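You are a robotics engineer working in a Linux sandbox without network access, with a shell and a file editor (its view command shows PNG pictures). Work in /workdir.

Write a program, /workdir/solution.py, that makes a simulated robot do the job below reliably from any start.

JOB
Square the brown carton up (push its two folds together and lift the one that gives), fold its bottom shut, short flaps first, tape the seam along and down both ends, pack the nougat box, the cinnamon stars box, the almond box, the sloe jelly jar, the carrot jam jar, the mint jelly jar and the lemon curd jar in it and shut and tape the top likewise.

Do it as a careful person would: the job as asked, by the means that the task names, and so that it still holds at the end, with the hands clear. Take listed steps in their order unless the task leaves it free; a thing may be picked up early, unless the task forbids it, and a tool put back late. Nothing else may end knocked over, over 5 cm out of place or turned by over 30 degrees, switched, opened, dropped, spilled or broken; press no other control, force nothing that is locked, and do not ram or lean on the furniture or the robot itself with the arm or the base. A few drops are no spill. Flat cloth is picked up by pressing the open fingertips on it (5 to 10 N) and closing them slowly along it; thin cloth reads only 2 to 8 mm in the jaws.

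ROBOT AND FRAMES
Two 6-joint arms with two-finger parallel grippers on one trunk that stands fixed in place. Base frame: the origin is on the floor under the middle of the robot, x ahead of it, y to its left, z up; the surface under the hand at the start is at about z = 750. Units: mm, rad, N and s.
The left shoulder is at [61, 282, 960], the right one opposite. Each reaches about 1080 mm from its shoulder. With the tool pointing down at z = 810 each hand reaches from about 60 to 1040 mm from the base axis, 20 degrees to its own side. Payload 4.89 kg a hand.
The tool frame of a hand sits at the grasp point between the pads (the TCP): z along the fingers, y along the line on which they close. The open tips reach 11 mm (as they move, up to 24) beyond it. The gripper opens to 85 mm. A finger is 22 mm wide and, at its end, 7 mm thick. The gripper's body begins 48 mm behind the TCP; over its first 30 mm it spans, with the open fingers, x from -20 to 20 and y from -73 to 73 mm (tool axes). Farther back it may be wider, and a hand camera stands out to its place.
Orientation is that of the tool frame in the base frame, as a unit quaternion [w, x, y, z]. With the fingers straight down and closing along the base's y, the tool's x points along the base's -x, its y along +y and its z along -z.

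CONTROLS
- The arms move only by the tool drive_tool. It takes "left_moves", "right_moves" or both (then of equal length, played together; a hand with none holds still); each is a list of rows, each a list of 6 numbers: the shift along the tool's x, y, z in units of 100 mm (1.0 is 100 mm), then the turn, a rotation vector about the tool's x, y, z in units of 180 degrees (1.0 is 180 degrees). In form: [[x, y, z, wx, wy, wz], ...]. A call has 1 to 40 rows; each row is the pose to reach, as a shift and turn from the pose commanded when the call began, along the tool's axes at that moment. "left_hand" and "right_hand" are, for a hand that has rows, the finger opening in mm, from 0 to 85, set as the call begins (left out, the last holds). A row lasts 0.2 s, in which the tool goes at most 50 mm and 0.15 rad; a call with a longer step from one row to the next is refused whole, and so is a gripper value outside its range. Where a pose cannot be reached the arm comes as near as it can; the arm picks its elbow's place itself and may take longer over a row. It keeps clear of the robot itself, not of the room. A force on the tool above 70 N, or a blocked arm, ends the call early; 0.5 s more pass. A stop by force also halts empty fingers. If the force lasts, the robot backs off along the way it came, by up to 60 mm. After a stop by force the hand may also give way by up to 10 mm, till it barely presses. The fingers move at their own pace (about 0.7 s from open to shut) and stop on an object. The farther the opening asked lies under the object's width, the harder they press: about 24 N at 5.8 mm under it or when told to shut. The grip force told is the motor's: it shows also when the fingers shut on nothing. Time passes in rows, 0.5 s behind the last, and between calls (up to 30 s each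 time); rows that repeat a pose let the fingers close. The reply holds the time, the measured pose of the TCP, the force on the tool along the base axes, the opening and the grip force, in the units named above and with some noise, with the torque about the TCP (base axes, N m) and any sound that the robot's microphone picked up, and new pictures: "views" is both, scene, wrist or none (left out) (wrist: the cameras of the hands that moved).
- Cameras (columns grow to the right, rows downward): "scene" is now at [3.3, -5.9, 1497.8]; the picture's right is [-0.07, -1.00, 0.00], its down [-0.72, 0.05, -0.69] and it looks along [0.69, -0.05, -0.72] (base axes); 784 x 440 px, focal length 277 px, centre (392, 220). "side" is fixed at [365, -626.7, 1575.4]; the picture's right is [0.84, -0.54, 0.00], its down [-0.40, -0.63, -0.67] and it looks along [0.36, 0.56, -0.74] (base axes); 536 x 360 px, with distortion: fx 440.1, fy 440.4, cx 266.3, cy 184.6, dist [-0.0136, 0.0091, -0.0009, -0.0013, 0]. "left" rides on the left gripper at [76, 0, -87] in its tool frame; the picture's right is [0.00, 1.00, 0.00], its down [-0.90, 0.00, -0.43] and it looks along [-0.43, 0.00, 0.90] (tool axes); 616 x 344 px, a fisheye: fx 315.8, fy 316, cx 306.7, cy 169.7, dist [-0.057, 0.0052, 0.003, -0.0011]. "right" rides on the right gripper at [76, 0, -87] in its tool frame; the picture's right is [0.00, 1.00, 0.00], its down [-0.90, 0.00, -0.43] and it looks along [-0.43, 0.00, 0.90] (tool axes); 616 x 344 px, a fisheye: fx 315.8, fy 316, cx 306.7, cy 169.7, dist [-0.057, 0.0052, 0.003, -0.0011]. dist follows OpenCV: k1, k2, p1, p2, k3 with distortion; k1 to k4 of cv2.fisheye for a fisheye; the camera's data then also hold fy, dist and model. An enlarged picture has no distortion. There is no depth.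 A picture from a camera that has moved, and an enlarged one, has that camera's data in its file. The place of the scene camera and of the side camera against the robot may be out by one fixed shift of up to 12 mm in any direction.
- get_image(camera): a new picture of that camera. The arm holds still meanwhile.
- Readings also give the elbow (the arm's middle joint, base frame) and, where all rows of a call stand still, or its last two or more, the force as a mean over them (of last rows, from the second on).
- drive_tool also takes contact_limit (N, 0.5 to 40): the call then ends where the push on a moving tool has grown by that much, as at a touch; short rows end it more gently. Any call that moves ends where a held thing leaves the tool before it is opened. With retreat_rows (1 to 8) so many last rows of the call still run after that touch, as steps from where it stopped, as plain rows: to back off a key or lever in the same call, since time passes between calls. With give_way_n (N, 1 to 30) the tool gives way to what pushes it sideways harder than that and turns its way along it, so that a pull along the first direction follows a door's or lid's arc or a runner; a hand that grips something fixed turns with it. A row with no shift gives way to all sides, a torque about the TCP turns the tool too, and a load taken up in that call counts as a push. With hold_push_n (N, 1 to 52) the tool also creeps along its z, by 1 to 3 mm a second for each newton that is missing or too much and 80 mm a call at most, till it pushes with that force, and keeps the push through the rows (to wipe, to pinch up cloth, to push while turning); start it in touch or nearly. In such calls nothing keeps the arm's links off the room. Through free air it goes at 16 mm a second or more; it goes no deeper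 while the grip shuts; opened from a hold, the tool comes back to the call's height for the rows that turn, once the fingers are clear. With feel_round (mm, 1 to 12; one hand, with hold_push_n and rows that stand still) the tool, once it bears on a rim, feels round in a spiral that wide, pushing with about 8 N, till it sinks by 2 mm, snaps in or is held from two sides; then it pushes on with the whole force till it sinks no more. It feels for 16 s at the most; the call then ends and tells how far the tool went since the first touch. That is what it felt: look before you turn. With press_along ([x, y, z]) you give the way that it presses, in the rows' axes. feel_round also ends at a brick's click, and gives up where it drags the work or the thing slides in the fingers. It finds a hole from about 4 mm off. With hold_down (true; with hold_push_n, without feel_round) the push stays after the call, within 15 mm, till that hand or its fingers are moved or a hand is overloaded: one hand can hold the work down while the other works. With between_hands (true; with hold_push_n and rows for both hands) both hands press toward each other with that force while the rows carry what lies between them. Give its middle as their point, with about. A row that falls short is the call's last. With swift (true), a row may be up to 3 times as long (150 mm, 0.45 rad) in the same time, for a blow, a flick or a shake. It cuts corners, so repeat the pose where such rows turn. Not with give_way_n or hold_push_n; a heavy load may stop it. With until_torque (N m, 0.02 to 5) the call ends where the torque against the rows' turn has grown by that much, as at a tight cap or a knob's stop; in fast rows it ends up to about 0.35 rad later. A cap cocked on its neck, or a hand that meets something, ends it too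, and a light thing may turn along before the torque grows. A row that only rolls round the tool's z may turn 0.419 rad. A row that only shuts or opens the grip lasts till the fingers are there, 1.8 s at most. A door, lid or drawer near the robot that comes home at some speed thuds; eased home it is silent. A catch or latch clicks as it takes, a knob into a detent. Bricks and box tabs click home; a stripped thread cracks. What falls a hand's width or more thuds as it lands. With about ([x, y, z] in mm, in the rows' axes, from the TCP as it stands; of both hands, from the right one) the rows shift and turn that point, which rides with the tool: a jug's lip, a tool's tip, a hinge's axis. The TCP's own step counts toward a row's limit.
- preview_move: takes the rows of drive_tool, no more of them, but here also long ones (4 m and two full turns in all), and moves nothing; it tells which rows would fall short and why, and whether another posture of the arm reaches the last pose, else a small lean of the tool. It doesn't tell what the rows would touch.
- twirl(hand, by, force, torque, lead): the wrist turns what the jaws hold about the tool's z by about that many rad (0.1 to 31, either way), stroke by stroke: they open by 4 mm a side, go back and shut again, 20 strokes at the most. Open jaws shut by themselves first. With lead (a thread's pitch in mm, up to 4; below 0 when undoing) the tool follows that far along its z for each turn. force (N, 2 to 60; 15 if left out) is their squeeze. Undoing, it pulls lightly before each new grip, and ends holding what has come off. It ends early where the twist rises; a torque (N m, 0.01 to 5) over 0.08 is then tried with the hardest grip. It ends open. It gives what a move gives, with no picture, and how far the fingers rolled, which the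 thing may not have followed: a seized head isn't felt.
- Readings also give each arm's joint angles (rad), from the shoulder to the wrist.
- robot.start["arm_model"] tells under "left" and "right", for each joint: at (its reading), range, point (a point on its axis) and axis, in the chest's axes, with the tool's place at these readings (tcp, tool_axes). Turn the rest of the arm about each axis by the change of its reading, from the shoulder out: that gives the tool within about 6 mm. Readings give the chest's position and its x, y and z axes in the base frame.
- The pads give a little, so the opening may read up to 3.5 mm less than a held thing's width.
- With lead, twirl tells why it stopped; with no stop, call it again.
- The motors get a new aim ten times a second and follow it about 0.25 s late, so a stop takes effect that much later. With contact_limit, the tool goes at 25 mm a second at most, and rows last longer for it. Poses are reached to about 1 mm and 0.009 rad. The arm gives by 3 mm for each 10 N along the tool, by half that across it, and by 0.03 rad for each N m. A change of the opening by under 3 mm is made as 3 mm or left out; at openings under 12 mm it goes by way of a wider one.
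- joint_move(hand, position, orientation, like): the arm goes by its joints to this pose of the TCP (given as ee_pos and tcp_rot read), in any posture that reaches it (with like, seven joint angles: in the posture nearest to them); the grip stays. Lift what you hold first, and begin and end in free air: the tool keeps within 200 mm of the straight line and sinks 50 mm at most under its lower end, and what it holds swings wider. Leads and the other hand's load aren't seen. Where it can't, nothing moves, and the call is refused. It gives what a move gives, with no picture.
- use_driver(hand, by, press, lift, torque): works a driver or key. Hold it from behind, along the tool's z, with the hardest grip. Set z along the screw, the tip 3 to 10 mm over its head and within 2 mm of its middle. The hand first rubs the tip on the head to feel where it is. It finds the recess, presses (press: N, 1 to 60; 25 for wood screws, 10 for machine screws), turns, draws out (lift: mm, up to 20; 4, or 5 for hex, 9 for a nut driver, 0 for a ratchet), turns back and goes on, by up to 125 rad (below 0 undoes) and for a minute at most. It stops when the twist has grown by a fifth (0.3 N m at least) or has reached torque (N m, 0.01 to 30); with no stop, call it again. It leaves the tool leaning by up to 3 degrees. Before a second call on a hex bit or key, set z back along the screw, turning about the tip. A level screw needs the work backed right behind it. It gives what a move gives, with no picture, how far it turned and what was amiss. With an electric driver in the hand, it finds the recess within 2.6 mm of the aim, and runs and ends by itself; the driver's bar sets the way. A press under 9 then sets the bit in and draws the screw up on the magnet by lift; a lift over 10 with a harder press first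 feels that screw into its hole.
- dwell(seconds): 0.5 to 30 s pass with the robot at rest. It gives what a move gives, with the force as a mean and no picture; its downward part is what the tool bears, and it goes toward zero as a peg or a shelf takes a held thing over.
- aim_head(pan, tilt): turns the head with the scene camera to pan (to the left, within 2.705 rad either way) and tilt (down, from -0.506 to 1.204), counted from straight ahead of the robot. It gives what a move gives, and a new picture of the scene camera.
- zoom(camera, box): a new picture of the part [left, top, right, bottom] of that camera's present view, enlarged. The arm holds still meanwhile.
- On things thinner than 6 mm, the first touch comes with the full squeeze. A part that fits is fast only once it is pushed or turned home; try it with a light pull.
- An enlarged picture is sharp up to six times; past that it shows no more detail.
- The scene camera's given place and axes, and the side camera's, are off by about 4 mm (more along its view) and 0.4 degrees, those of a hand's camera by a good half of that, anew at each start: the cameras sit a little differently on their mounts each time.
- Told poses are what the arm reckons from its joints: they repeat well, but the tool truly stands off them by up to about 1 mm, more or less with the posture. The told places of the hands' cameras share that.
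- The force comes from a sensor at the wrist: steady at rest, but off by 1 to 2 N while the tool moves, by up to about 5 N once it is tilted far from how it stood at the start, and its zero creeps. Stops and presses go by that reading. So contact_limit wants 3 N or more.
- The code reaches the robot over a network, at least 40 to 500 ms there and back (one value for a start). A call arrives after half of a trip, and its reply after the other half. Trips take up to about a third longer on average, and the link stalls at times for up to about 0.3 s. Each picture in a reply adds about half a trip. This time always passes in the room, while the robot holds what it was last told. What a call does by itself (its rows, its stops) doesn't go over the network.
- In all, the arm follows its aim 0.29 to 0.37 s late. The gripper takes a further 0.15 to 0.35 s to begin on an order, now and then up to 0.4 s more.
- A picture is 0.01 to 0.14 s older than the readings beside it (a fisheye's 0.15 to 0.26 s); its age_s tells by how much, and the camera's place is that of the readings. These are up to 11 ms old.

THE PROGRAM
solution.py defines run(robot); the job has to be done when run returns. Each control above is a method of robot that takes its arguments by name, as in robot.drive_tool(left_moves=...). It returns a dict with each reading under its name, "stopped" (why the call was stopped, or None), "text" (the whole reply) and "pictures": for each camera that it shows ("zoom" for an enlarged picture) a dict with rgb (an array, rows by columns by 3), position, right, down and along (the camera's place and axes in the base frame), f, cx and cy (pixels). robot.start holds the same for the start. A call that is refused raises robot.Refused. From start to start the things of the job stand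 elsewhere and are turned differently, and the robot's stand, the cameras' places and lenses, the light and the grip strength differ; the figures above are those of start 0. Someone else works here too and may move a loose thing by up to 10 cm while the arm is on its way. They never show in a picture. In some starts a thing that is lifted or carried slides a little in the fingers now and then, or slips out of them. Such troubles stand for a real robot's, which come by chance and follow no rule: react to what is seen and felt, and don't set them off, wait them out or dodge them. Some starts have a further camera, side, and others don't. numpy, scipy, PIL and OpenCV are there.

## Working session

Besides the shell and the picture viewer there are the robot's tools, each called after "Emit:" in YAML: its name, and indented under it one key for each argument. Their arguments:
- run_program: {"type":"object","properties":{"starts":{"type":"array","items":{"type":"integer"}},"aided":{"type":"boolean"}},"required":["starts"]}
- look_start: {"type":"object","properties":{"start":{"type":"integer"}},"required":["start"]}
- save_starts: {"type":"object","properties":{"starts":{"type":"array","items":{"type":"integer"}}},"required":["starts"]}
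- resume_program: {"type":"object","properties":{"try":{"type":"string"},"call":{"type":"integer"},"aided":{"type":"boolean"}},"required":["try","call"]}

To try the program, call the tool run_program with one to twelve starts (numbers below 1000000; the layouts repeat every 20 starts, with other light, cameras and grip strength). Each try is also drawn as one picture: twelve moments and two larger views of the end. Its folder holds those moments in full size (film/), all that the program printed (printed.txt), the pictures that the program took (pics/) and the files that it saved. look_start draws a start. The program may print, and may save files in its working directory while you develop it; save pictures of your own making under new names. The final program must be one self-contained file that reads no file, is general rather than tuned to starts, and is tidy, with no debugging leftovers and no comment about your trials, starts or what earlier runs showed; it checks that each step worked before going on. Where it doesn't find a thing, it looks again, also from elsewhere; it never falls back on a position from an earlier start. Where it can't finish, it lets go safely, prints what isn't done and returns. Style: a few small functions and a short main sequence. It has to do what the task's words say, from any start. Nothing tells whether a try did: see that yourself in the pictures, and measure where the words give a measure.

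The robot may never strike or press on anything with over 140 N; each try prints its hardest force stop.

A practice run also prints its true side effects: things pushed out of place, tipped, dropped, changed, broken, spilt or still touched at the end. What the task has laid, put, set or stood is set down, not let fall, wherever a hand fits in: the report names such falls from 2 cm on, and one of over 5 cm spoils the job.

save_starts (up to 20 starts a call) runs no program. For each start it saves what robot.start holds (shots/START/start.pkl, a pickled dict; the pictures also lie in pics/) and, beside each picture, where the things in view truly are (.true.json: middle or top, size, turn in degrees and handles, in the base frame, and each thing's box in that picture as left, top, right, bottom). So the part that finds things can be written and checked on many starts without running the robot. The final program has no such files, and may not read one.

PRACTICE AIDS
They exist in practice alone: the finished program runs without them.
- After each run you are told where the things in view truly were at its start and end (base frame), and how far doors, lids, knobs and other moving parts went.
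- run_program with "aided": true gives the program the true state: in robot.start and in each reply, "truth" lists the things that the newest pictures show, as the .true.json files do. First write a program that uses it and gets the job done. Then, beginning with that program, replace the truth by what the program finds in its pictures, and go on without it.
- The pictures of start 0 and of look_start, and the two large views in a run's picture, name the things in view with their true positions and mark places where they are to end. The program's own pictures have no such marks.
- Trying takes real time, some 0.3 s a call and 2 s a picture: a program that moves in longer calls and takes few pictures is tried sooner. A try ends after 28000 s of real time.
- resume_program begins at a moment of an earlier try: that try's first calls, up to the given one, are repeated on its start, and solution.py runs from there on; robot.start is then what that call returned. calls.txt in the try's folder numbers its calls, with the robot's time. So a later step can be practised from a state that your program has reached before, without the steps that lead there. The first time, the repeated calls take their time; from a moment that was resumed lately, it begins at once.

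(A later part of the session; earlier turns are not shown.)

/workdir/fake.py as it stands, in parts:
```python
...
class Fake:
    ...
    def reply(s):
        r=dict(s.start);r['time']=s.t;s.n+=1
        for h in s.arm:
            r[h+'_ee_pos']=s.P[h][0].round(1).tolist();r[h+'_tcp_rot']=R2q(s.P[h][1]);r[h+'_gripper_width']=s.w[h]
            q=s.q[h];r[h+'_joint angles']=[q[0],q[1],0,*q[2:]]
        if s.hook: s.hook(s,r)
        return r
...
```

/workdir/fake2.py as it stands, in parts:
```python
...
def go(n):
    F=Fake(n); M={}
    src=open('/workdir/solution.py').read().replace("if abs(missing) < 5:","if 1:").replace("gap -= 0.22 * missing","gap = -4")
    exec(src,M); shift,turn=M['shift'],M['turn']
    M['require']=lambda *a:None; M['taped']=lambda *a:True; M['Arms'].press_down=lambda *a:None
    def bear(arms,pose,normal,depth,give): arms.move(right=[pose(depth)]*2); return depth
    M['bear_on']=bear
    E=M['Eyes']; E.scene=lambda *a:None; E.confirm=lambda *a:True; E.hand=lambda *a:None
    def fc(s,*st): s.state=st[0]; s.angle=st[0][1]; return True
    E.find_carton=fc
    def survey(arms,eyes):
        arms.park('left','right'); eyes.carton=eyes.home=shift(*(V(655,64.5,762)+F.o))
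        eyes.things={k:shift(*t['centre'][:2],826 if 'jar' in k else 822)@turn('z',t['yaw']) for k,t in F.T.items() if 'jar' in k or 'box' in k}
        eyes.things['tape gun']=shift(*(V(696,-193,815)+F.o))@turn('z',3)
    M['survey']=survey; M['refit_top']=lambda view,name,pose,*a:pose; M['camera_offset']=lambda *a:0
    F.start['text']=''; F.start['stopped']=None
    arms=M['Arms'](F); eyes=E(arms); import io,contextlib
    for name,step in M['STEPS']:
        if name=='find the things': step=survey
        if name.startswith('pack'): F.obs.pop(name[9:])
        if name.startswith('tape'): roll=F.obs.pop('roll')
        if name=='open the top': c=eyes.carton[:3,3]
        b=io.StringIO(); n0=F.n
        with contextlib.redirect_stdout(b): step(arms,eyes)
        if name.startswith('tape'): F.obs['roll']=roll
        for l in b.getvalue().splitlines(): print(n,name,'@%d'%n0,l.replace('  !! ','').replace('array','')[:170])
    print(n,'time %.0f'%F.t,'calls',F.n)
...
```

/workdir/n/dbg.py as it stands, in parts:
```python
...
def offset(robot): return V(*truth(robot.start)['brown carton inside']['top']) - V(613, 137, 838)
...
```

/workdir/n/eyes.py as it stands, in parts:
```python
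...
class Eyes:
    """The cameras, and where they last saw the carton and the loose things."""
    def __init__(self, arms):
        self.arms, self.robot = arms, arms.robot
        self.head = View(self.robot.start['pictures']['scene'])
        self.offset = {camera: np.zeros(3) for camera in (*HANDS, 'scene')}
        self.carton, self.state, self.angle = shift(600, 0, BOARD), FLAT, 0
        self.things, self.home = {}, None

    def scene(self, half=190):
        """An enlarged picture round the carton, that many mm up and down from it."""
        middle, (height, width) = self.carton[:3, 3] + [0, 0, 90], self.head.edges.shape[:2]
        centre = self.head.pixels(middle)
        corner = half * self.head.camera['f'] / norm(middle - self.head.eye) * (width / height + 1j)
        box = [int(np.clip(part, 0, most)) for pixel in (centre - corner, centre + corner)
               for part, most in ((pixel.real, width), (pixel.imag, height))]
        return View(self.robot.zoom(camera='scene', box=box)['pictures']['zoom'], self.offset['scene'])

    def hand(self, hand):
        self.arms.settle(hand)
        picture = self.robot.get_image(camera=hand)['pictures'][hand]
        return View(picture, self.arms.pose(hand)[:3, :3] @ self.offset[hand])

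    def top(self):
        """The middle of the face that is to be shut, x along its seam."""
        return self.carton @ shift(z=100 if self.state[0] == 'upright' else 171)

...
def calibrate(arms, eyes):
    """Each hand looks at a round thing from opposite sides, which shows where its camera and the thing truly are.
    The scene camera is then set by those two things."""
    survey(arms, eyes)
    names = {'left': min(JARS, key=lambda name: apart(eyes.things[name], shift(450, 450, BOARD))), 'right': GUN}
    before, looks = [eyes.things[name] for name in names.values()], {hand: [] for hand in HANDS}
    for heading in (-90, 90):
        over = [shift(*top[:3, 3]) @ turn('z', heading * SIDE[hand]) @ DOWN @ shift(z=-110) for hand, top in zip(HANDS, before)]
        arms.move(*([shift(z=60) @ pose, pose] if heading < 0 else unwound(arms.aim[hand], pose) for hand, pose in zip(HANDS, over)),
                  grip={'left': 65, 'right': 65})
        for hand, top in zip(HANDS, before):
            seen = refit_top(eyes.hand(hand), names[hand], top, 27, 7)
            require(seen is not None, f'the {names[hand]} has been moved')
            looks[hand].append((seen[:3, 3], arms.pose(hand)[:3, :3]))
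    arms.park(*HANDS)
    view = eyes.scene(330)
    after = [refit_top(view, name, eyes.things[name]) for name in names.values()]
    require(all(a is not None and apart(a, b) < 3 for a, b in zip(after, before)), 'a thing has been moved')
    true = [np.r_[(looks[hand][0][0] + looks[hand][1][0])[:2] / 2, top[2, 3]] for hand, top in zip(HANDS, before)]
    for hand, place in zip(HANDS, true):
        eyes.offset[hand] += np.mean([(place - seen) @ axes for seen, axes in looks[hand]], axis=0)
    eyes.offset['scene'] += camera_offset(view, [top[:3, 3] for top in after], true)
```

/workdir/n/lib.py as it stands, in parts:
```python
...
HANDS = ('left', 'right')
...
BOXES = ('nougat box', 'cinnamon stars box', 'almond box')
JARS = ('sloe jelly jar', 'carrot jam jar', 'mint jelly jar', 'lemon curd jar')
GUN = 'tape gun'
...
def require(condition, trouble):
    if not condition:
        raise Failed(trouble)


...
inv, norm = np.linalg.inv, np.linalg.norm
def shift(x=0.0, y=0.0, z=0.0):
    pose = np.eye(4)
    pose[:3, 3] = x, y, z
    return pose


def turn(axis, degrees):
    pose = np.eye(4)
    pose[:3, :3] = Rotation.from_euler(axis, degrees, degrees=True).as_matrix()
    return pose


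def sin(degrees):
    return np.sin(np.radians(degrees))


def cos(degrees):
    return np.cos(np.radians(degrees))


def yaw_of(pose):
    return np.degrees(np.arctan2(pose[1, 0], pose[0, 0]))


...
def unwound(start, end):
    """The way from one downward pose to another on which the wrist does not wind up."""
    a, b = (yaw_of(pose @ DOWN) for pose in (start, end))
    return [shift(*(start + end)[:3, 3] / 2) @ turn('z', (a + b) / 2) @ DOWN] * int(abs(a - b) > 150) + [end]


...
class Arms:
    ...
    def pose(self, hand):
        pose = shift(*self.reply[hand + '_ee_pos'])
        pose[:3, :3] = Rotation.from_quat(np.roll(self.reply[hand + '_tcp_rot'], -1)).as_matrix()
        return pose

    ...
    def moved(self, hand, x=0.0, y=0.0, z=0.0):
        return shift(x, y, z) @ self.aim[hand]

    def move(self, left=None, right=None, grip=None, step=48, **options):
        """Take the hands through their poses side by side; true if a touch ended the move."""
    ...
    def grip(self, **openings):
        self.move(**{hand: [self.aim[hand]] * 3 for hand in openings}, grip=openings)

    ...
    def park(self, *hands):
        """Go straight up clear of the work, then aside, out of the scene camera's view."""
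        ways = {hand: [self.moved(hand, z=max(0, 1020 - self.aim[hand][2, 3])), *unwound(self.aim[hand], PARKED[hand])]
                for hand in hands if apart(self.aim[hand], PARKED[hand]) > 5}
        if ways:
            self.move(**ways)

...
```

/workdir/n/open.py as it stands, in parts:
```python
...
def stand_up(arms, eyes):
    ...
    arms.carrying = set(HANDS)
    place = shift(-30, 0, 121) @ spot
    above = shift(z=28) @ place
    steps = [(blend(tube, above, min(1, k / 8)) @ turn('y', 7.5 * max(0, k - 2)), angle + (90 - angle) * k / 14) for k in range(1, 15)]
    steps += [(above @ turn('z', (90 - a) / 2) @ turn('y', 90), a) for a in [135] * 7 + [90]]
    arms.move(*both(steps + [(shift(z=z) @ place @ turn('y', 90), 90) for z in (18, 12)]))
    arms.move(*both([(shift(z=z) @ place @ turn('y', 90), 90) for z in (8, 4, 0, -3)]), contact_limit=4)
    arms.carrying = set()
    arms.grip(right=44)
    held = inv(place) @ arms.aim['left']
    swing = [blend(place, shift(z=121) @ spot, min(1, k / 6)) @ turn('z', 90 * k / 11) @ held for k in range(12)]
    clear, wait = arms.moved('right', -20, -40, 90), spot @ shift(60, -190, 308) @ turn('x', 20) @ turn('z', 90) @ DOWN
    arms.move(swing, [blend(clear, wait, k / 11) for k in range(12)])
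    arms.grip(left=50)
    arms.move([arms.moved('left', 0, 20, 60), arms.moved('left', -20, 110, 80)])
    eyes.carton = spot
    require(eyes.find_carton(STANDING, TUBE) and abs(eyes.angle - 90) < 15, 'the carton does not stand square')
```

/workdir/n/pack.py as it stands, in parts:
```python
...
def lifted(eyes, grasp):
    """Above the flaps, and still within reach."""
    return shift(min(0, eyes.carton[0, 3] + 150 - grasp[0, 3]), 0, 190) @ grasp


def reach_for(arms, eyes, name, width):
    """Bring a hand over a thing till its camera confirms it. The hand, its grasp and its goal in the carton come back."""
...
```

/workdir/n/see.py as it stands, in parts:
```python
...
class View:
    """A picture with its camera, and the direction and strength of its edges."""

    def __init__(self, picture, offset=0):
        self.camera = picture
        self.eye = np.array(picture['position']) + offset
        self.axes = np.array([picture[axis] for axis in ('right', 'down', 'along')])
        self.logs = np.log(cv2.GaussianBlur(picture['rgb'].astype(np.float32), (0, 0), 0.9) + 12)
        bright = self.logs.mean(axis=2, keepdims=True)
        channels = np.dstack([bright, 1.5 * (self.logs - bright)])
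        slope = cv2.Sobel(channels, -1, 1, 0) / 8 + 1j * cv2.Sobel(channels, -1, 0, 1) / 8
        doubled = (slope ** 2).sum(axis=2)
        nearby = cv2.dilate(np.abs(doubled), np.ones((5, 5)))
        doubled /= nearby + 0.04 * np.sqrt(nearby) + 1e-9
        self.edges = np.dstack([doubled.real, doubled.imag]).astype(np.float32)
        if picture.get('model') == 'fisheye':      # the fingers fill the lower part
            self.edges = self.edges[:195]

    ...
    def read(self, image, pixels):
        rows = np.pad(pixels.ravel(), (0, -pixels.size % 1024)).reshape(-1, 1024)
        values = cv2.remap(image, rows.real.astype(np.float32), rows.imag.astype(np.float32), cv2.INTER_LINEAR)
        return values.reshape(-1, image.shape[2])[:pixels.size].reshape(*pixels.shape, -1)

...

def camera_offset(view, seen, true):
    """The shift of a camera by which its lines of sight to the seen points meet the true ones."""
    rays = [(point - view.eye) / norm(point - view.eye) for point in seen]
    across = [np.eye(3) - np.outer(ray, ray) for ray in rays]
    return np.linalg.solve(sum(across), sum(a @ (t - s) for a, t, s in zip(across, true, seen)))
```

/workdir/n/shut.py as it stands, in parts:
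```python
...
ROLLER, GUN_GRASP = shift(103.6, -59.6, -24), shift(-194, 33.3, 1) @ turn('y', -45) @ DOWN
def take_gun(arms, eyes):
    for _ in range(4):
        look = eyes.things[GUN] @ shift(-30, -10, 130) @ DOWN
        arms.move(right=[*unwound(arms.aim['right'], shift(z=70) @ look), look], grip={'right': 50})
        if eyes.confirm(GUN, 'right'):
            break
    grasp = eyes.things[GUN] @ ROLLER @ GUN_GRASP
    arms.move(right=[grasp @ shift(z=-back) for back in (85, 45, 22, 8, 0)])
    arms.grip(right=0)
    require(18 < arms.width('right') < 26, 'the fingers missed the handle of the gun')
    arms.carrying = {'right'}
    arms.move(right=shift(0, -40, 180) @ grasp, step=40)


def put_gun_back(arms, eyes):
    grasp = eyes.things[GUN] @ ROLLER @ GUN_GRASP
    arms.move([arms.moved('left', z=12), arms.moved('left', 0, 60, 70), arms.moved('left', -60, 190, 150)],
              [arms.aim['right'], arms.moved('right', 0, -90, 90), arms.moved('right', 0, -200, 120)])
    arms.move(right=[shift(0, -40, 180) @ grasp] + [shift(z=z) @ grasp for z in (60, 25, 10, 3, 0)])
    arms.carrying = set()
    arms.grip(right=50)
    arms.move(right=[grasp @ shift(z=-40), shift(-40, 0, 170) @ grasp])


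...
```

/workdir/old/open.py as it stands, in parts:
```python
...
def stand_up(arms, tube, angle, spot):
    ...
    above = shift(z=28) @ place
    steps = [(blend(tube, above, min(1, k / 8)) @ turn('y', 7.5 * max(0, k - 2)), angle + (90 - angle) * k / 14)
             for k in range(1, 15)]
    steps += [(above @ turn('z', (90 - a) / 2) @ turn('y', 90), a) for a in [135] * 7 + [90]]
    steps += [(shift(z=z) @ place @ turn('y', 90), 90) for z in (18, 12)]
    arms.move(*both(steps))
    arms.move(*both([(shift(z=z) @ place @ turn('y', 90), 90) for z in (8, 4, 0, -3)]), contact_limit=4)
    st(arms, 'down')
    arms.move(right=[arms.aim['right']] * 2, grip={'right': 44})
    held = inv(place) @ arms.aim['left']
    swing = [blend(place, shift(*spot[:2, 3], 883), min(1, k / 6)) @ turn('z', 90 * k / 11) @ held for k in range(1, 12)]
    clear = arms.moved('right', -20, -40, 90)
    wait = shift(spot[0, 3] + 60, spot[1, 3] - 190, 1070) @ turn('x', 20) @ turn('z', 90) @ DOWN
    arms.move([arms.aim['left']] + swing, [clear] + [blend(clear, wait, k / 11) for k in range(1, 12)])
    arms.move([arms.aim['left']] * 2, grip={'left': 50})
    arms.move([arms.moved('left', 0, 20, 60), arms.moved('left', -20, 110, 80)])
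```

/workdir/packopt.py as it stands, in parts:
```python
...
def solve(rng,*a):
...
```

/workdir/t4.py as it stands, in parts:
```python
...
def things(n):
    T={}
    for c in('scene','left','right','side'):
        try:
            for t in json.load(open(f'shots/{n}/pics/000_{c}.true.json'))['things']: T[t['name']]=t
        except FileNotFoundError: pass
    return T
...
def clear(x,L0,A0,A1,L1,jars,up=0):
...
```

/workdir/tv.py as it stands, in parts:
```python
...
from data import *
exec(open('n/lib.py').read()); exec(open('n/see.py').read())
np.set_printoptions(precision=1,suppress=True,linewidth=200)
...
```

```bash
cd /workdir && python3 - <<'E'
s=open('n/shut.py').read()
s=s.replace("arms.moved('right', 0, -90, 90), arms.moved('right', 0, -200, 120)])","arms.moved('right', 10, -120, 45), arms.moved('right', 120, -170, 100)])").replace("grip={'right': 50})","grip={'right': 44})").replace("arms.grip(right=50)","arms.grip(right=44)")
open('n/shut.py','w').write(s)
E
cat > n/spy.py <<'E'


# ---- dev only
import sys, time, pickle
KN = {}; LAST = {}
def V(*a): return np.array(a, float)
def r1(a): return ' '.join('%.1f' % x for x in np.ravel(a))
class Spy:
    def __init__(s, robot): s.r, s.start, s.Refused, s.n, s.t = robot, robot.start, robot.Refused, 0, 0; s.note(robot.start)
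    def note(s, reply):
        T = reply.get('truth') or []
        for t in T['things'] if isinstance(T, dict) else T:
            n = t['name']; KN[n] = t
            if n.endswith(('jar', 'box', 'gun')):
                o = LAST.setdefault(n, t)
                if norm(V(*o['centre']) - t['centre']) > 2.5 or abs(o['tilt'] - t['tilt']) > 2:
                    print(f"   #{s.n} ~ {n} {o['centre']} -> {t['centre']} yaw {t['yaw']} tilt {t['tilt']}"); LAST[n] = t
    def __getattr__(s, name):
        def f(**k):
            l = getattr(s.r, name)(**k); s.n += 1; s.t = l.get('time', s.t)
            if name == 'drive_tool':
                odd = [x[:200] for x in l['text'].split('\n') if not x.startswith(('left_', 'right_', 'time', 'chest', 'head', 'left joints', 'right joints'))]
                print(f'  #{s.n} t{s.t:.0f}', *[f"{h[0].upper()}{len(k[h + '_moves'])} [{r1(l[h + '_ee_pos'])}] F[{r1(l[h + '_ft_force'])}] w{l[h + '_gripper_width']}" for h in HANDS if h + '_moves' in k], odd or '')
            s.note(l)
            for cam, pic in (l.get('pictures') or {}).items():
                pickle.dump(dict(tag=STEP[0], cam=cam, pic=pic, known=dict(KN), n=s.n, offset=STEP[1] and dict(STEP[1].offset)), open('k%03d.pkl' % s.n, 'wb'))
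            return l
        return f
STEP = ['', None]
def true_carton(state):
    K = KN
    if state[0] == 'lying':
        a = K.get('brown carton left wall', K.get('brown carton right wall'))['now']; t = K['brown carton inside']; yaw = t['yaw'] + 90
        c = shift(*t['top']) @ turn('z', yaw) @ shift(42, -72.5 * cos(a)); return V(c[0, 3], c[1, 3], yaw, a)
    t = K['brown carton']; psi = (t['yaw'] + 90) % 180 - 90
    a = 90 if state[0] == 'upright' else 180 - K['brown carton back wall']['now']
    c = shift(*t['centre']) @ turn('z', psi) @ shift(72.5 * cos(a), 72.5 * sin(a) + 2); return V(c[0, 3], c[1, 3], psi, a)
_fc, _fit_carton, _fit_top, _fit, _worked, _run, _taped = Eyes.find_carton, fit_carton, fit_top, fit, worked, run, taped
SC = []
def fit(*a):
    r = _fit(*a); SC.append(r[1]); return r
def fit_carton(*a):
    r = _fit_carton(*a); QS.append('%.0f' % (100 * r[1])); return r
QS = []
def find_carton(s, *states):
    QS.clear()
    try: r = _fc(s, *states)
    except Failed: print('   carton NOT FOUND', QS); raise
    mine = V(*s.carton[:2, 3], yaw_of(s.carton), s.angle)
    try: err = r1(mine - true_carton(s.state))
    except Exception: err = '-'
    flaps = ' '.join(f"{''.join(w[0] for w in n.replace('back', 'K').split()[2:4])}{t['now']:.0f}" for n, t in KN.items() if 'flap' in n and abs(t['now']) > 3)
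    print(f'   carton {r} {s.state[0]} {s.state[2]} [{r1(mine)}] err [{err}] q{"/".join(QS)} | {flaps}')
    return r
Eyes.find_carton = find_carton
def fit_top(view, name, *a):
    r = _fit_top(view, name, *a); err = ''
    C = [t for n, t in KN.items() if n.endswith(name[-3:]) and (name in JARS or name in n)]
    if r is not None and C:
        t = min(C, key=lambda t: norm(r[:2, 3] - t['centre'][:2])); P = shift(*t['centre']) @ turn('z', t['yaw'])
        err = r1(r[:2, 3] - (P @ shift(38.4, 9.1) if name == GUN else P)[:2, 3]) + ('' if name in JARS else ' y%.1f' % ((yaw_of(r) - t['yaw'] + 90) % 180 - 90)) + (' ' + t['name'][:5] if name in JARS else '')
    print(f"   top {name[:6]} {'wrist' if 'model' in view.camera else 'scene'} q{100 * SC[-1]:.0f}", None if r is None else f'[{r1(r[:3, 3])}] err [{err}]')
    return r
def taped(view, top):
    r = _taped(view, top); print('   taped', r); return r
def worked(step, arms, eyes):
    STEP[:] = [n for n, s in STEPS if s is step][0], eyes
    print(f'== {STEP[0]} #{arms.robot.n} t{arms.robot.t:.0f} w{time.time() - T0:.0f}')
    r = _worked(step, arms, eyes)
    if step is calibrate: print('   offsets', *[f'{k} [{r1(v)}]' for k, v in eyes.offset.items()])
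    return r
def run(robot):
    global T0
    T0 = time.time(); sys.stdout = open('log.txt', 'w', buffering=1)
    _run(Spy(robot)); print(f'END w{time.time() - T0:.0f}')
E
cat > n/x7.py <<'E'
def pick_test(arms, eyes, name):
    width = 50 if name in JARS else 62
    hand, grasp, place = reach_for(arms, eyes, name, width)
    arms.move(**{hand: [shift(z=z) @ grasp for z in (55, 25, 10, 0)]})
    arms.grip(**{hand: 0})
    require(abs(arms.width(hand) - width + 2) < 4, f'the fingers missed the {name}')
    arms.carrying = {hand}
    eyes.hand(hand)
    high = lifted(eyes, grasp); goal = eyes.carton @ place
    try:
        arms.move(**{hand: [shift(z=20) @ grasp, shift(z=80) @ grasp, high, *unwound(high, shift(z=185) @ goal), shift(z=90) @ goal]})
        eyes.hand(hand)
        arms.move(**{hand: [shift(z=185) @ goal, *unwound(goal, high), shift(z=80) @ grasp, shift(z=20) @ grasp]})
    finally: eyes.hand(hand); eyes.scene(330)
    arms.move(**{hand: shift(z=-2) @ grasp}, contact_limit=5)
    arms.carrying = set()
    arms.grip(**{hand: width + 12})
    arms.move(**{hand: [shift(z=80) @ grasp, high]})
def gun_test(arms, eyes):
    arms.park(*HANDS); take_gun(arms, eyes); eyes.scene(330)
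    g = arms.aim['right']
    arms.move(right=[shift(0, 100, 60) @ g @ turn('z', 60), g]); eyes.scene(330)
    grasp = eyes.things[GUN] @ ROLLER @ GUN_GRASP
    arms.move(right=[shift(z=z) @ grasp for z in (60, 25, 10, 3, 0)]); arms.carrying = set(); arms.grip(right=44)
    arms.move(right=[grasp @ shift(z=-40), shift(-40, 0, 170) @ grasp]); eyes.scene(330)
STEPS = (*STEPS[:2], ('gun', gun_test), *((f'pick {name}', partial(pick_test, name=name)) for name in (*BOXES, *JARS)), ('park', park))
E
./mk.sh lib.py see.py eyes.py open.py shut.py pack.py main.py && python3 fake2.py 5 11 16 17 | grep -v "r-board\|r-roll"; ./mk.sh lib.py see.py eyes.py open.py shut.py pack.py main.py spy.py x7.py
```

```text
5 square the carton up @4 near call 8 {'l-carrot jam jar': (3, 0)}
5 pack the lemon curd jar @102 near call 104 {'l-leaffoot': (2, 3)}
5 pack the lemon curd jar @102 near call 105 {'l-leaffoot': (2, 0)}
5 time 375 calls 139
11 square the carton up @4 near call 8 {'l-carrot jam jar': (6, 0)}
11 time 376 calls 139
16 time 375 calls 139
17 time 377 calls 139
```

Emit:
run_program:
  starts: [40]
  aided: true

```text
start 40: the program ran to its end; ended at 89 s after 54 calls; force stops 0; side effects: pc box0 broken; picture: runs/034_start40/film.png
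truly, at the start (base frame, mm): nougat box middle [594.0, -335.0, 792.0], turned 165.0 degrees; brown carton inside top [613.0, 137.0, 838.0], turned -90.0 degrees; cinnamon stars box middle [753.0, -330.0, 792.0], turned -90.0 degrees; almond box middle [819.0, -330.0, 792.0], turned -90.0 degrees; sloe jelly jar middle [831.0, 365.0, 794.0], turned 56.0 degrees; carrot jam jar middle [630.0, 303.0, 794.0], turned -90.0 degrees; mint jelly jar middle [750.0, 404.0, 794.0], turned 24.0 degrees; lemon curd jar middle [631.0, 372.0, 794.0], turned -166.0 degrees; red tape gun middle [658.0, -204.0, 791.0], turned 3.0 degrees; brown carton left bottom flap middle [574.0, 170.0, 770.0], turned to 0.2 degrees (shut 90.0, open 0.0); brown carton back bottom flap middle [570.0, -8.0, 773.0], turned to 0.2 degrees (shut 90.0, open 0.0); brown carton front bottom flap middle [570.0, 137.0, 764.0], turned to -0.1 degrees (shut 90.0, open 0.0); brown carton back wall middle [655.0, -8.0, 773.0], turned to 178.0 degrees (shut 90.0, open 0.0); brown carton left wall middle [655.0, 170.0, 770.0], turned to 2.0 degrees (shut 90.0, open 0.0)
truly, at the end (base frame, mm): brown carton middle [655.0, 137.0, 764.0], turned -90.0 degrees; nougat box middle [586.0, -332.0, 792.0], turned 164.0 degrees; brown carton inside top [613.0, 137.0, 838.0], turned -90.0 degrees; cinnamon stars box middle [753.0, -330.0, 792.0], turned -90.0 degrees; almond box middle [819.0, -330.0, 792.0], turned -90.0 degrees; sloe jelly jar middle [831.0, 365.0, 794.0], turned 56.0 degrees; carrot jam jar middle [630.0, 303.0, 794.0], turned -90.0 degrees; mint jelly jar middle [750.0, 404.0, 794.0], turned 24.0 degrees; lemon curd jar middle [631.0, 372.0, 794.0], turned -166.0 degrees; red tape gun middle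 [658.0, -204.0, 791.0], turned 3.0 degrees; brown carton left bottom flap middle [574.0, 170.0, 770.0], turned to 0.2 degrees (shut 90.0, open 0.0); brown carton left wall middle [655.0, 170.0, 770.0], turned to 2.0 degrees (shut 90.0, open 0.0); brown carton front bottom flap middle [570.0, 137.0, 764.0], turned to -0.1 degrees (shut 90.0, open 0.0)
truly, parts that move: brown carton left bottom flap turns from 90 (shut) to 0 (open) degrees: 0.2 at the start, 0.2 to 0.2 on the way, 0.2 at the end; brown carton back bottom flap turns from 90 (shut) to 0 (open) degrees: 0.2 at the start, 0.2 to 0.2 on the way, 0.2 at the end; brown carton front bottom flap turns from 90 (shut) to 0 (open) degrees: -0.1 at the start, -0.1 to -0.1 on the way, -0.1 at the end; brown carton back wall turns from 90 (shut) to 0 (open) degrees: 178 at the start, 178 to 178 on the way, 178 at the end; brown carton left wall turns from 90 (shut) to 0 (open) degrees: 2 at the start, 2 to 2 on the way, 2 at the end; brown carton back top flap turns from 90 (shut) to 0 (open) degrees: 0.2 at the start, 0.2 to 0.2 on the way, 0.2 at the end; brown carton right bottom flap turns from 90 (shut) to 0 (open) degrees: -0.2 at the start, -0.2 to -0.2 on the way, -0.2 at the end; brown carton right wall turns from 90 (shut) to 0 (open) degrees: 2 at the start, 2 to 2 on the way, 2 at the end
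```

```bash
cd /workdir; cut -c1-220 runs/034_start40/log.txt
```

```text
== set the cameras #0 t0 w0
  #1 t3 L9 [539.9 360.8 1129.6] F[0.4 -0.5 -0.6] w85.1 R9 [539.6 -319.9 1129.9] F[0.0 -0.4 -0.4] w85.1 
   carton True lying (0, 0, 0, 0) [649.8 61.2 0.6 2.2] err [-5.2 -3.3 0.6 0.2] q32 | 
   top tape g scene q52 [694.9 -193.4 815.0] err [-1.0 -0.5 y-0.1]
   top nougat scene q57 [593.8 -334.7 822.0] err [-0.2 0.3 y0.9]
   top cinnam scene q40 [752.5 -328.3 822.0] err [-0.5 1.7 y-0.5]
   top almond scene q45 [818.2 -329.7 822.0] err [-0.8 0.3 y0.8]
   top sloe j scene q47 [622.3 296.3 826.0] err [-7.7 -6.7 carro]
   top carrot scene q45 [622.8 364.6 826.0] err [-8.2 -7.4 lemon]
   top mint j scene q40 [740.4 397.2 826.0] err [-9.6 -6.8 mint ]
   top lemon  scene q32 [820.4 359.1 826.0] err [-10.6 -5.9 sloe ]
  #4 t10 L8 [622.3 364.9 936.1] F[0.4 -0.5 0.8] w65.3 R8 [694.8 -193.0 924.8] F[-0.1 -0.4 -0.2] w65.3 
   top lemon  wrist q51 [628.6 373.3 830.9] err [-2.4 1.3 lemon]
   top tape g wrist q56 [695.5 -193.9 820.4] err [-0.4 -1.0 y0.4]
  #9 t17 L22 [622.9 364.9 935.9] F[1.1 0.6 -0.1] w65.3 R22 [694.9 -193.3 924.9] F[-0.2 -0.3 0.2] w65.3 
   top lemon  wrist q48 [633.9 368.5 830.1] err [2.9 -3.5 lemon]
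   top tape g wrist q53 [694.1 -192.8 821.4] err [-1.8 0.1 y0.0]
  #14 t25 L21 [540.3 360.1 1129.7] F[0.1 -0.3 -1.1] w65.3 R21 [540.3 -320.4 1129.3] F[0.3 0.0 -0.1] w65.3 
   top lemon  scene q45 [622.7 364.6 826.0] err [-8.3 -7.4 lemon]
   top tape g scene q52 [694.8 -193.5 815.0] err [-1.1 -0.5 y-0.2]
   offsets left [-2.4 2.6 4.5] right [-0.5 0.7 5.9] scene [-1.5 1.5 6.2]
== find the things #15 t25 w108
   carton True lying (0, 0, 0, 0) [652.9 63.6 0.3 2.7] err [-2.1 -1.0 0.3 0.7] q32 | 
   top tape g scene q56 [699.5 -193.8 815.0] err [3.6 -0.9 y-0.1]
   top nougat scene q60 [597.4 -336.1 822.0] err [3.4 -1.1 y0.5]
   top cinnam scene q41 [758.0 -330.2 822.0] err [5.0 -0.2 y-0.4]
   top almond scene q44 [824.6 -331.9 822.0] err [5.6 -1.9 y-0.4]
   top sloe j scene q48 [626.7 300.8 826.0] err [-3.3 -2.2 carro]
   top carrot scene q45 [627.3 369.4 826.0] err [-3.7 -2.6 lemon]
   top mint j scene q40 [746.0 402.6 826.0] err [-4.0 -1.4 mint ]
   top lemon  scene q33 [826.2 364.1 826.0] err [-4.8 -0.9 sloe ]
== gun #17 t25 w119
  #18 t33 R9 [670.2 -205.4 944.9] F[0.0 0.1 0.2] w44.5 
   top tape g wrist q62 [695.5 -193.7 815.0] err [-0.4 -0.8 y-0.1]
  #21 t37 R10 [606.6 -225.2 791.8] F[0.2 -2.0 0.1] w44.5 
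  #22 t39 R3 [606.7 -225.5 791.8] F[-0.2 -1.8 0.6] w22.1 
  #23 t40 R5 [606.0 -265.2 971.5] F[-0.1 -1.5 -3.0] w22.1 
   #23 ~ red tape gun [658.0, -204.0, 791.0] -> [658.0, -245.0, 965.0] yaw 3.0 tilt 4
  #25 t45 R16 [606.7 -265.9 970.8] F[0.2 -2.4 -3.0] w22.1 
  #27 t47 R7 [606.7 -224.5 794.3] F[0.0 -2.5 10.2] w22.1 
   #27 ~ red tape gun [658.0, -245.0, 965.0] -> [658.0, -204.0, 791.0] yaw 3.0 tilt 0
  #28 t50 R3 [606.2 -224.6 794.3] F[0.2 -2.1 0.6] w44.5 
  #29 t51 R4 [566.5 -225.1 961.8] F[0.1 -1.7 0.8] w44.5 
== pick nougat box #30 t51 w241
  #31 t54 R12 [591.7 -359.1 931.7] F[0.0 0.0 0.2] w77.4 
   top nougat wrist q54 [593.9 -337.3 822.0] err [-0.1 -2.3 y-0.3]
  #34 t57 R5 [594.3 -337.3 823.4] F[0.2 -0.6 1.1] w77.4 
  #35 t60 R3 [594.6 -337.5 825.6] F[0.5 -1.0 3.4] w50.6 
Trouble: the fingers missed the nougat box
  #36 t62 L3 [539.8 359.6 1129.9] F[0.8 0.1 0.1] w75.2 R3 [594.5 -337.5 825.6] F[-0.2 -0.8 1.0] w61.1 
  #37 t63 L1 [540.4 359.6 1159.1] F[0.7 0.1 -0.4] w75.2 R1 [592.9 -342.8 852.9] F[0.2 -0.2 -0.5] w61.1 
  #38 t65 L7 [540.5 359.9 1129.5] F[0.4 0.2 -0.3] w75.2 R7 [540.3 -320.1 1130.1] F[0.1 0.2 -0.4] w61.1 
  #39 t67 R5 [588.0 -359.4 931.1] F[0.3 -0.7 0.7] w77.1 
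   top nougat wrist q40 [590.2 -337.1 822.0] err [-3.8 -2.1 y-0.3]
  #42 t70 R5 [590.8 -336.8 823.7] F[0.2 -0.7 0.3] w77.1 
  #43 t72 R3 [591.0 -337.1 825.0] F[0.7 -1.1 2.8] w46.4 
   #43 ~ nougat box [594.0, -335.0, 792.0] -> [591.0, -334.0, 792.0] yaw 165.0 tilt 0
Trouble: the fingers missed the nougat box
  #44 t74 L3 [540.3 359.7 1129.7] F[0.6 0.1 -0.5] w85.1 R3 [590.9 -337.1 825.0] F[0.2 -0.7 0.5] w56.3 
  #45 t75 L1 [539.7 359.8 1159.9] F[0.1 0.6 -0.1] w85.1 R1 [589.2 -342.9 853.6] F[0.0 -0.8 0.1] w56.3 
  #46 t77 L7 [540.1 359.3 1129.5] F[0.5 -0.3 -0.1] w85.1 R7 [539.7 -319.9 1130.7] F[-0.9 -0.4 0.1] w56.3 
  #47 t79 R5 [584.3 -358.7 932.0] F[-0.1 -0.4 0.4] w77.4 
   top nougat wrist q37 [585.2 -334.2 822.0] err [-5.8 -0.2 y-1.0]
  #50 t82 R5 [585.5 -334.0 823.8] F[-0.1 -1.0 0.6] w77.4 
  #51 t84 R3 [585.6 -334.4 825.1] F[-0.9 -1.2 3.8] w46.4 
   #51 ~ nougat box [591.0, -334.0, 792.0] -> [586.0, -332.0, 792.0] yaw 164.0 tilt 0
Trouble: the fingers missed the nougat box
  #52 t86 L3 [540.0 359.4 1129.7] F[1.2 -0.4 0.1] w85.1 R3 [585.5 -334.3 824.0] F[-0.3 -1.1 0.3] w56.3 
  #53 t87 L1 [540.2 359.6 1159.3] F[0.4 -0.7 -0.7] w85.1 R1 [584.1 -340.5 853.0] F[0.0 -0.9 0.6] w56.0 
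  #54 t89 L7 [540.0 359.7 1129.6] F[1.3 0.3 -0.3] w85.1 R7 [540.0 -320.6 1129.9] F[-0.6 -0.5 -0.9] w56.0 
Not done: pick nougat box; pick cinnamon stars box; pick almond box; pick sloe jelly jar; pick carrot jam jar; pick mint jelly jar; pick lemon curd jar; park
END w423
```

```bash
cd /workdir && python3 - <<'E'
s=open('n/see.py').read()
s=s.replace('''    def __init__(self, picture, offset=0):
        self.camera = picture
        self.eye = np.array(picture['position']) + offset
        self.axes = np.array([picture[axis] for axis in ('right', 'down', 'along')])
''','''    def __init__(self, picture, correction=np.eye(4)):
        self.camera = picture
        self.eye = (correction @ [*picture['position'], 1])[:3]
        self.axes = np.array([picture[axis] for axis in ('right', 'down', 'along')]) @ correction[:3, :3].T
''')
a=s.index("def camera_offset")
s=s[:a]+'''def camera_error(view, seen, true):
    """The turn and shift of a camera by which its lines of sight to two seen points meet the true ones."""
    twist = turn('z', np.angle(complex(*(true[1] - true[0])[:2]) / complex(*(seen[1] - seen[0])[:2]), deg=True))
    eye, *seen = (twist[:3, :3] @ point for point in (view.eye, *seen))
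    across = [np.eye(3) - np.outer(point - eye, point - eye) / norm(point - eye) ** 2 for point in seen]
    return shift(*np.linalg.solve(sum(across), sum(a @ (t - s) for a, t, s in zip(across, true, seen)))) @ twist
'''
open('n/see.py','w').write(s)
s=open('n/eyes.py').read()
s=s.replace("self.offset = {camera: np.zeros(3) for camera in (*HANDS, 'scene')}","self.correction, self.offset = np.eye(4), {hand: np.zeros(3) for hand in HANDS}")
s=s.replace("['zoom'], self.offset['scene'])","['zoom'], self.correction)").replace("View(picture, self.arms.pose(hand)[:3, :3] @ self.offset[hand])","View(picture, shift(*self.arms.pose(hand)[:3, :3] @ self.offset[hand]))")
s=s.replace("eyes.offset['scene'] += camera_offset(view, [top[:3, 3] for top in after], true)","eyes.correction = camera_error(view, [top[:3, 3] for top in after], true)").replace("eyes.offset[hand] += np.mean","eyes.offset[hand] = np.mean")
open('n/eyes.py','w').write(s)
s=open('n/spy.py').read()
s=s.replace("w{l[h + '_gripper_width']}\"","w{l[h + '_gripper_width']} g{l[h + '_grasp_force']}\"").replace("offset=STEP[1] and dict(STEP[1].offset))","offset=STEP[1] and dict(STEP[1].offset, scene=STEP[1].correction), hand={h: s.P.get(h) for h in HANDS})")
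s=s.replace("for k, v in eyes.offset.items()])","for k, v in eyes.offset.items()], r1(eyes.correction[:3, 3]), 'yaw %.2f' % yaw_of(eyes.correction))")
s=s.replace("robot.Refused, 0, 0; s.note","robot.Refused, 0, 0; s.P = {}; s.note").replace("            s.note(l)\n","            s.note(l); s.P.update({h: (l[h + '_ee_pos'], l[h + '_tcp_rot'], l[h + '_gripper_width']) for h in HANDS if h + '_ee_pos' in l})\n")
open('n/spy.py','w').write(s)
s=open('n/x7.py').read()
s=s.replace("arms.grip(**{hand: 0})\n    require(abs(arms.width(hand) - width + 2) < 4, f'the fingers missed the {name}')","arms.grip(**{hand: dict(zip(BOXES + JARS, (60.5, 59.5, 58.5, 47, 45, 0, 0)))[name]})\n    require(arms.reply[hand + '_grasp_force'] > 1, f'the fingers missed the {name}')")
open('n/x7.py','w').write(s)
E
sed -i "s/M\['camera_offset'\]=lambda \*a:0/M['camera_error']=lambda *a:0/" fake2.py
./mk.sh lib.py see.py eyes.py open.py shut.py pack.py main.py spy.py x7.py
```

```text
(no output)
```

Emit:
run_program:
  starts: [40,41,43,45,46,47,49,50,52,53,55,57]
  aided: true

```text
start 40: the program ran to its end; ended at 258 s after 179 calls; force stops 0; side effects: none; picture: runs/035_start40/film.png
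truly, at the start (base frame, mm): nougat box middle [594.0, -335.0, 792.0], turned 165.0 degrees; brown carton inside top [613.0, 137.0, 838.0], turned -90.0 degrees; cinnamon stars box middle [753.0, -330.0, 792.0], turned -90.0 degrees; almond box middle [819.0, -330.0, 792.0], turned -90.0 degrees; sloe jelly jar middle [831.0, 365.0, 794.0], turned 56.0 degrees; carrot jam jar middle [630.0, 303.0, 794.0], turned -90.0 degrees; mint jelly jar middle [750.0, 404.0, 794.0], turned 24.0 degrees; lemon curd jar middle [631.0, 372.0, 794.0], turned -166.0 degrees; red tape gun middle [658.0, -204.0, 791.0], turned 3.0 degrees; brown carton left bottom flap middle [574.0, 170.0, 770.0], turned to 0.2 degrees (shut 90.0, open 0.0); brown carton back bottom flap middle [570.0, -8.0, 773.0], turned to 0.2 degrees (shut 90.0, open 0.0); brown carton front bottom flap middle [570.0, 137.0, 764.0], turned to -0.1 degrees (shut 90.0, open 0.0); brown carton back wall middle [655.0, -8.0, 773.0], turned to 178.0 degrees (shut 90.0, open 0.0); brown carton left wall middle [655.0, 170.0, 770.0], turned to 2.0 degrees (shut 90.0, open 0.0)
truly, at the end (base frame, mm): nougat box middle [595.0, -336.0, 792.0], turned 163.0 degrees; brown carton inside top [613.0, 137.0, 838.0], turned -90.0 degrees; cinnamon stars box middle [753.0, -331.0, 792.0], turned -91.0 degrees; almond box middle [818.0, -331.0, 792.0], turned -91.0 degrees; sloe jelly jar middle [830.0, 365.0, 794.0], turned 56.0 degrees; carrot jam jar middle [630.0, 304.0, 794.0], turned -92.0 degrees; mint jelly jar middle [749.0, 402.0, 794.0], turned 24.0 degrees; lemon curd jar middle [630.0, 370.0, 794.0], turned -168.0 degrees; red tape gun middle [659.0, -204.0, 791.0], turned 3.0 degrees; brown carton left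 bottom flap middle [574.0, 170.0, 770.0], turned to 0.2 degrees (shut 90.0, open 0.0); brown carton left wall middle [655.0, 170.0, 770.0], turned to 2.0 degrees (shut 90.0, open 0.0); brown carton front bottom flap middle [570.0, 137.0, 764.0], turned to -0.1 degrees (shut 90.0, open 0.0)
truly, parts that move: brown carton left bottom flap turns from 90 (shut) to 0 (open) degrees: 0.2 at the start, 0.2 to 0.2 on the way, 0.2 at the end; brown carton back bottom flap turns from 90 (shut) to 0 (open) degrees: 0.2 at the start, 0.2 to 0.2 on the way, 0.2 at the end; brown carton front bottom flap turns from 90 (shut) to 0 (open) degrees: -0.1 at the start, -0.1 to -0.1 on the way, -0.1 at the end; brown carton back wall turns from 90 (shut) to 0 (open) degrees: 178 at the start, 178 to 178 on the way, 178 at the end; brown carton left wall turns from 90 (shut) to 0 (open) degrees: 2 at the start, 2 to 2 on the way, 2 at the end; brown carton back top flap turns from 90 (shut) to 0 (open) degrees: 0.2 at the start, 0.2 to 0.2 on the way, 0.2 at the end; brown carton right bottom flap turns from 90 (shut) to 0 (open) degrees: -0.2 at the start, -0.2 to -0.2 on the way, -0.2 at the end; brown carton right wall turns from 90 (shut) to 0 (open) degrees: 2 at the start, 2 to 2 on the way, 2 at the end

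start 41: the program ran to its end; ended at 223 s after 152 calls; force stops 0; side effects: none; picture: runs/035_start41/film.png
truly, at the start (base frame, mm): nougat box middle [713.0, -376.0, 792.0], turned 77.0 degrees; brown carton inside top [663.0, 87.0, 838.0], turned -90.0 degrees; cinnamon stars box middle [647.0, -380.0, 792.0], turned 107.0 degrees; almond box middle [869.0, -380.0, 792.0], turned -90.0 degrees; sloe jelly jar middle [879.0, 241.0, 794.0], turned -22.0 degrees; carrot jam jar middle [881.0, 356.0, 794.0], turned 144.0 degrees; mint jelly jar middle [604.0, 316.0, 794.0], turned 100.0 degrees; lemon curd jar middle [760.0, 267.0, 794.0], turned -14.0 degrees; brown carton right bottom flap middle [624.0, -90.0, 766.0], turned to -0.0 degrees (shut 90.0, open 0.0); brown carton back bottom flap middle [620.0, -58.0, 773.0], turned to 0.0 degrees (shut 90.0, open 0.0); red tape gun middle [708.0, -254.0, 791.0], turned 3.0 degrees; brown carton right wall middle [705.0, -90.0, 766.0], turned to 2.0 degrees (shut 90.0, open 0.0); brown carton left bottom flap middle [624.0, 120.0, 770.0], turned to 0.0 degrees (shut 90.0, open 0.0); brown carton back wall middle [705.0, -58.0, 773.0], turned to 178.0 degrees (shut 90.0, open 0.0); brown carton left wall middle [705.0, 120.0, 770.0], turned to 2.0 degrees (shut 90.0, open 0.0); brown carton front bottom flap middle [620.0, 87.0, 764.0], turned to -0.0 degrees (shut 90.0, open 0.0)
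truly, at the end (base frame, mm): brown carton middle [705.0, 87.0, 764.0], turned -90.0 degrees; nougat box middle [713.0, -376.0, 792.0], turned 77.0 degrees; brown carton inside top [663.0, 87.0, 838.0], turned -90.0 degrees; cinnamon stars box middle [617.0, -335.0, 792.0], turned 99.0 degrees; almond box middle [869.0, -381.0, 792.0], turned -90.0 degrees; sloe jelly jar middle [878.0, 241.0, 794.0], turned -22.0 degrees; carrot jam jar middle [881.0, 356.0, 794.0], turned 144.0 degrees; mint jelly jar middle [604.0, 316.0, 794.0], turned 101.0 degrees; lemon curd jar middle [760.0, 267.0, 794.0], turned -11.0 degrees; red tape gun middle [708.0, -254.0, 791.0], turned 3.0 degrees; brown carton right bottom flap middle [624.0, -90.0, 766.0], turned to -0.0 degrees (shut 90.0, open 0.0); brown carton left bottom flap middle [624.0, 120.0, 770.0], turned to 0.0 degrees (shut 90.0, open 0.0); brown carton back bottom flap middle [620.0, -58.0, 773.0], turned to 0.0 degrees (shut 90.0, open 0.0)
truly, parts that move: brown carton right bottom flap turns from 90 (shut) to 0 (open) degrees: -0 at the start, -0 to -0 on the way, -0 at the end; brown carton back bottom flap turns from 90 (shut) to 0 (open) degrees: 0 at the start, 0 to 0 on the way, 0 at the end; brown carton right wall turns from 90 (shut) to 0 (open) degrees: 2 at the start, 2 to 2 on the way, 2 at the end; brown carton left bottom flap turns from 90 (shut) to 0 (open) degrees: 0 at the start, 0 to 0 on the way, 0 at the end; brown carton back wall turns from 90 (shut) to 0 (open) degrees: 178 at the start, 178 to 178 on the way, 178 at the end; brown carton left wall turns from 90 (shut) to 0 (open) degrees: 2 at the start, 2 to 2 on the way, 2 at the end; brown carton front bottom flap turns from 90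 (shut) to 0 (open) degrees: -0 at the start, -0 to -0 on the way, 0 at the end; brown carton back top flap turns from 90 (shut) to 0 (open) degrees: 0 at the start, 0 to 0 on the way, 0 at the end

start 43: the program ran to its end; ended at 145 s after 72 calls; force stops 0; side effects: none; picture: runs/035_start43/film.png
truly, at the start (base frame, mm): brown carton middle [555.0, 137.0, 764.0], turned -90.0 degrees; nougat box middle [554.0, -358.0, 792.0], turned 146.0 degrees; brown carton inside top [513.0, 137.0, 838.0], turned -90.0 degrees; cinnamon stars box middle [653.0, -330.0, 792.0], turned -90.0 degrees; almond box middle [715.0, -362.0, 792.0], turned 73.0 degrees; sloe jelly jar middle [574.0, 397.0, 794.0], turned 143.0 degrees; carrot jam jar middle [469.0, 359.0, 794.0], turned 117.0 degrees; mint jelly jar middle [706.0, 366.0, 794.0], turned 158.0 degrees; lemon curd jar middle [692.0, 292.0, 794.0], turned -84.0 degrees; red tape gun middle [558.0, -204.0, 791.0], turned 3.0 degrees; brown carton back wall middle [555.0, -8.0, 773.0], turned to 178.0 degrees (shut 90.0, open 0.0); brown carton back bottom flap middle [470.0, -7.0, 773.0], turned to 0.0 degrees (shut 90.0, open 0.0); brown carton right top flap middle [636.0, -40.0, 766.0], turned to -0.0 degrees (shut 90.0, open 0.0); brown carton back top flap middle [640.0, -8.0, 773.0], turned to 0.0 degrees (shut 90.0, open 0.0); parcel work board middle [565.0, 20.0, 756.0], turned -90.0 degrees; brown carton left wall middle [555.0, 170.0, 770.0], turned to 2.0 degrees (shut 90.0, open 0.0)
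truly, at the end (base frame, mm): brown carton middle [555.0, 137.0, 764.0], turned -90.0 degrees; nougat box middle [554.0, -358.0, 792.0], turned 147.0 degrees; brown carton inside top [513.0, 137.0, 838.0], turned -90.0 degrees; cinnamon stars box middle [580.0, -304.0, 792.0], turned -68.0 degrees; almond box middle [715.0, -362.0, 792.0], turned 73.0 degrees; sloe jelly jar middle [574.0, 397.0, 794.0], turned 143.0 degrees; carrot jam jar middle [469.0, 359.0, 794.0], turned 117.0 degrees; mint jelly jar middle [706.0, 366.0, 794.0], turned 158.0 degrees; lemon curd jar middle [692.0, 292.0, 794.0], turned -84.0 degrees; red tape gun middle [559.0, -203.0, 791.0], turned 3.0 degrees; brown carton left wall middle [555.0, 170.0, 770.0], turned to 2.0 degrees (shut 90.0, open 0.0); brown carton left bottom flap middle [474.0, 170.0, 770.0], turned to 0.0 degrees (shut 90.0, open 0.0); brown carton left top flap middle [636.0, 170.0, 770.0], turned to 0.0 degrees (shut 90.0, open 0.0); brown carton front bottom flap middle [470.0, 137.0, 764.0], turned to -0.0 degrees (shut 90.0, open 0.0); brown carton front top flap middle [640.0, 137.0, 764.0], turned to -0.0 degrees (shut 90.0, open 0.0)
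truly, parts that move: brown carton back wall turns from 90 (shut) to 0 (open) degrees: 178 at the start, 178 to 178 on the way, 178 at the end; brown carton back bottom flap turns from 90 (shut) to 0 (open) degrees: 0 at the start, 0 to 0 on the way, 0 at the end; brown carton right top flap turns from 90 (shut) to 0 (open) degrees: -0 at the start, -0 to -0 on the way, -0 at the end; brown carton back top flap turns from 90 (shut) to 0 (open) degrees: 0 at the start, 0 to 0 on the way, 0 at the end; brown carton left wall turns from 90 (shut) to 0 (open) degrees: 2 at the start, 2 to 2 on the way, 2 at the end; brown carton left bottom flap turns from 90 (shut) to 0 (open) degrees: 0 at the start, 0 to 0 on the way, 0 at the end; brown carton left top flap turns from 90 (shut) to 0 (open) degrees: 0 at the start, 0 to 0 on the way, 0 at the end; brown carton front bottom flap turns from 90 (shut) to 0 (open) degrees: -0 at the start, -0 to -0 on the way, -0 at the end

start 45: the program ran to its end; ended at 230 s after 151 calls; force stops 0; side effects: none; picture: runs/035_start45/film.png
truly, at the start (base frame, mm): brown carton middle [555.0, 87.0, 764.0], turned -90.0 degrees; nougat box middle [522.0, -408.0, 792.0], turned -81.0 degrees; brown carton inside top [513.0, 87.0, 838.0], turned -90.0 degrees; cinnamon stars box middle [636.0, -403.0, 792.0], turned 94.0 degrees; almond box middle [719.0, -380.0, 792.0], turned -90.0 degrees; sloe jelly jar middle [686.0, 287.0, 794.0], turned 40.0 degrees; carrot jam jar middle [510.0, 288.0, 794.0], turned -151.0 degrees; mint jelly jar middle [600.0, 263.0, 794.0], turned 149.0 degrees; lemon curd jar middle [711.0, 150.0, 794.0], turned -177.0 degrees; red tape gun middle [558.0, -254.0,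 791.0], turned 3.0 degrees; brown carton right wall middle [555.0, -90.0, 766.0], turned to 2.0 degrees (shut 90.0, open 0.0); brown carton left wall middle [555.0, 120.0, 770.0], turned to 2.0 degrees (shut 90.0, open 0.0); brown carton left top flap middle [636.0, 120.0, 770.0], turned to 0.0 degrees (shut 90.0, open 0.0); brown carton back wall middle [555.0, -58.0, 773.0], turned to 178.0 degrees (shut 90.0, open 0.0); brown carton right bottom flap middle [474.0, -90.0, 766.0], turned to -0.0 degrees (shut 90.0, open 0.0); brown carton back top flap middle [640.0, -58.0, 773.0], turned to 0.0 degrees (shut 90.0, open 0.0)
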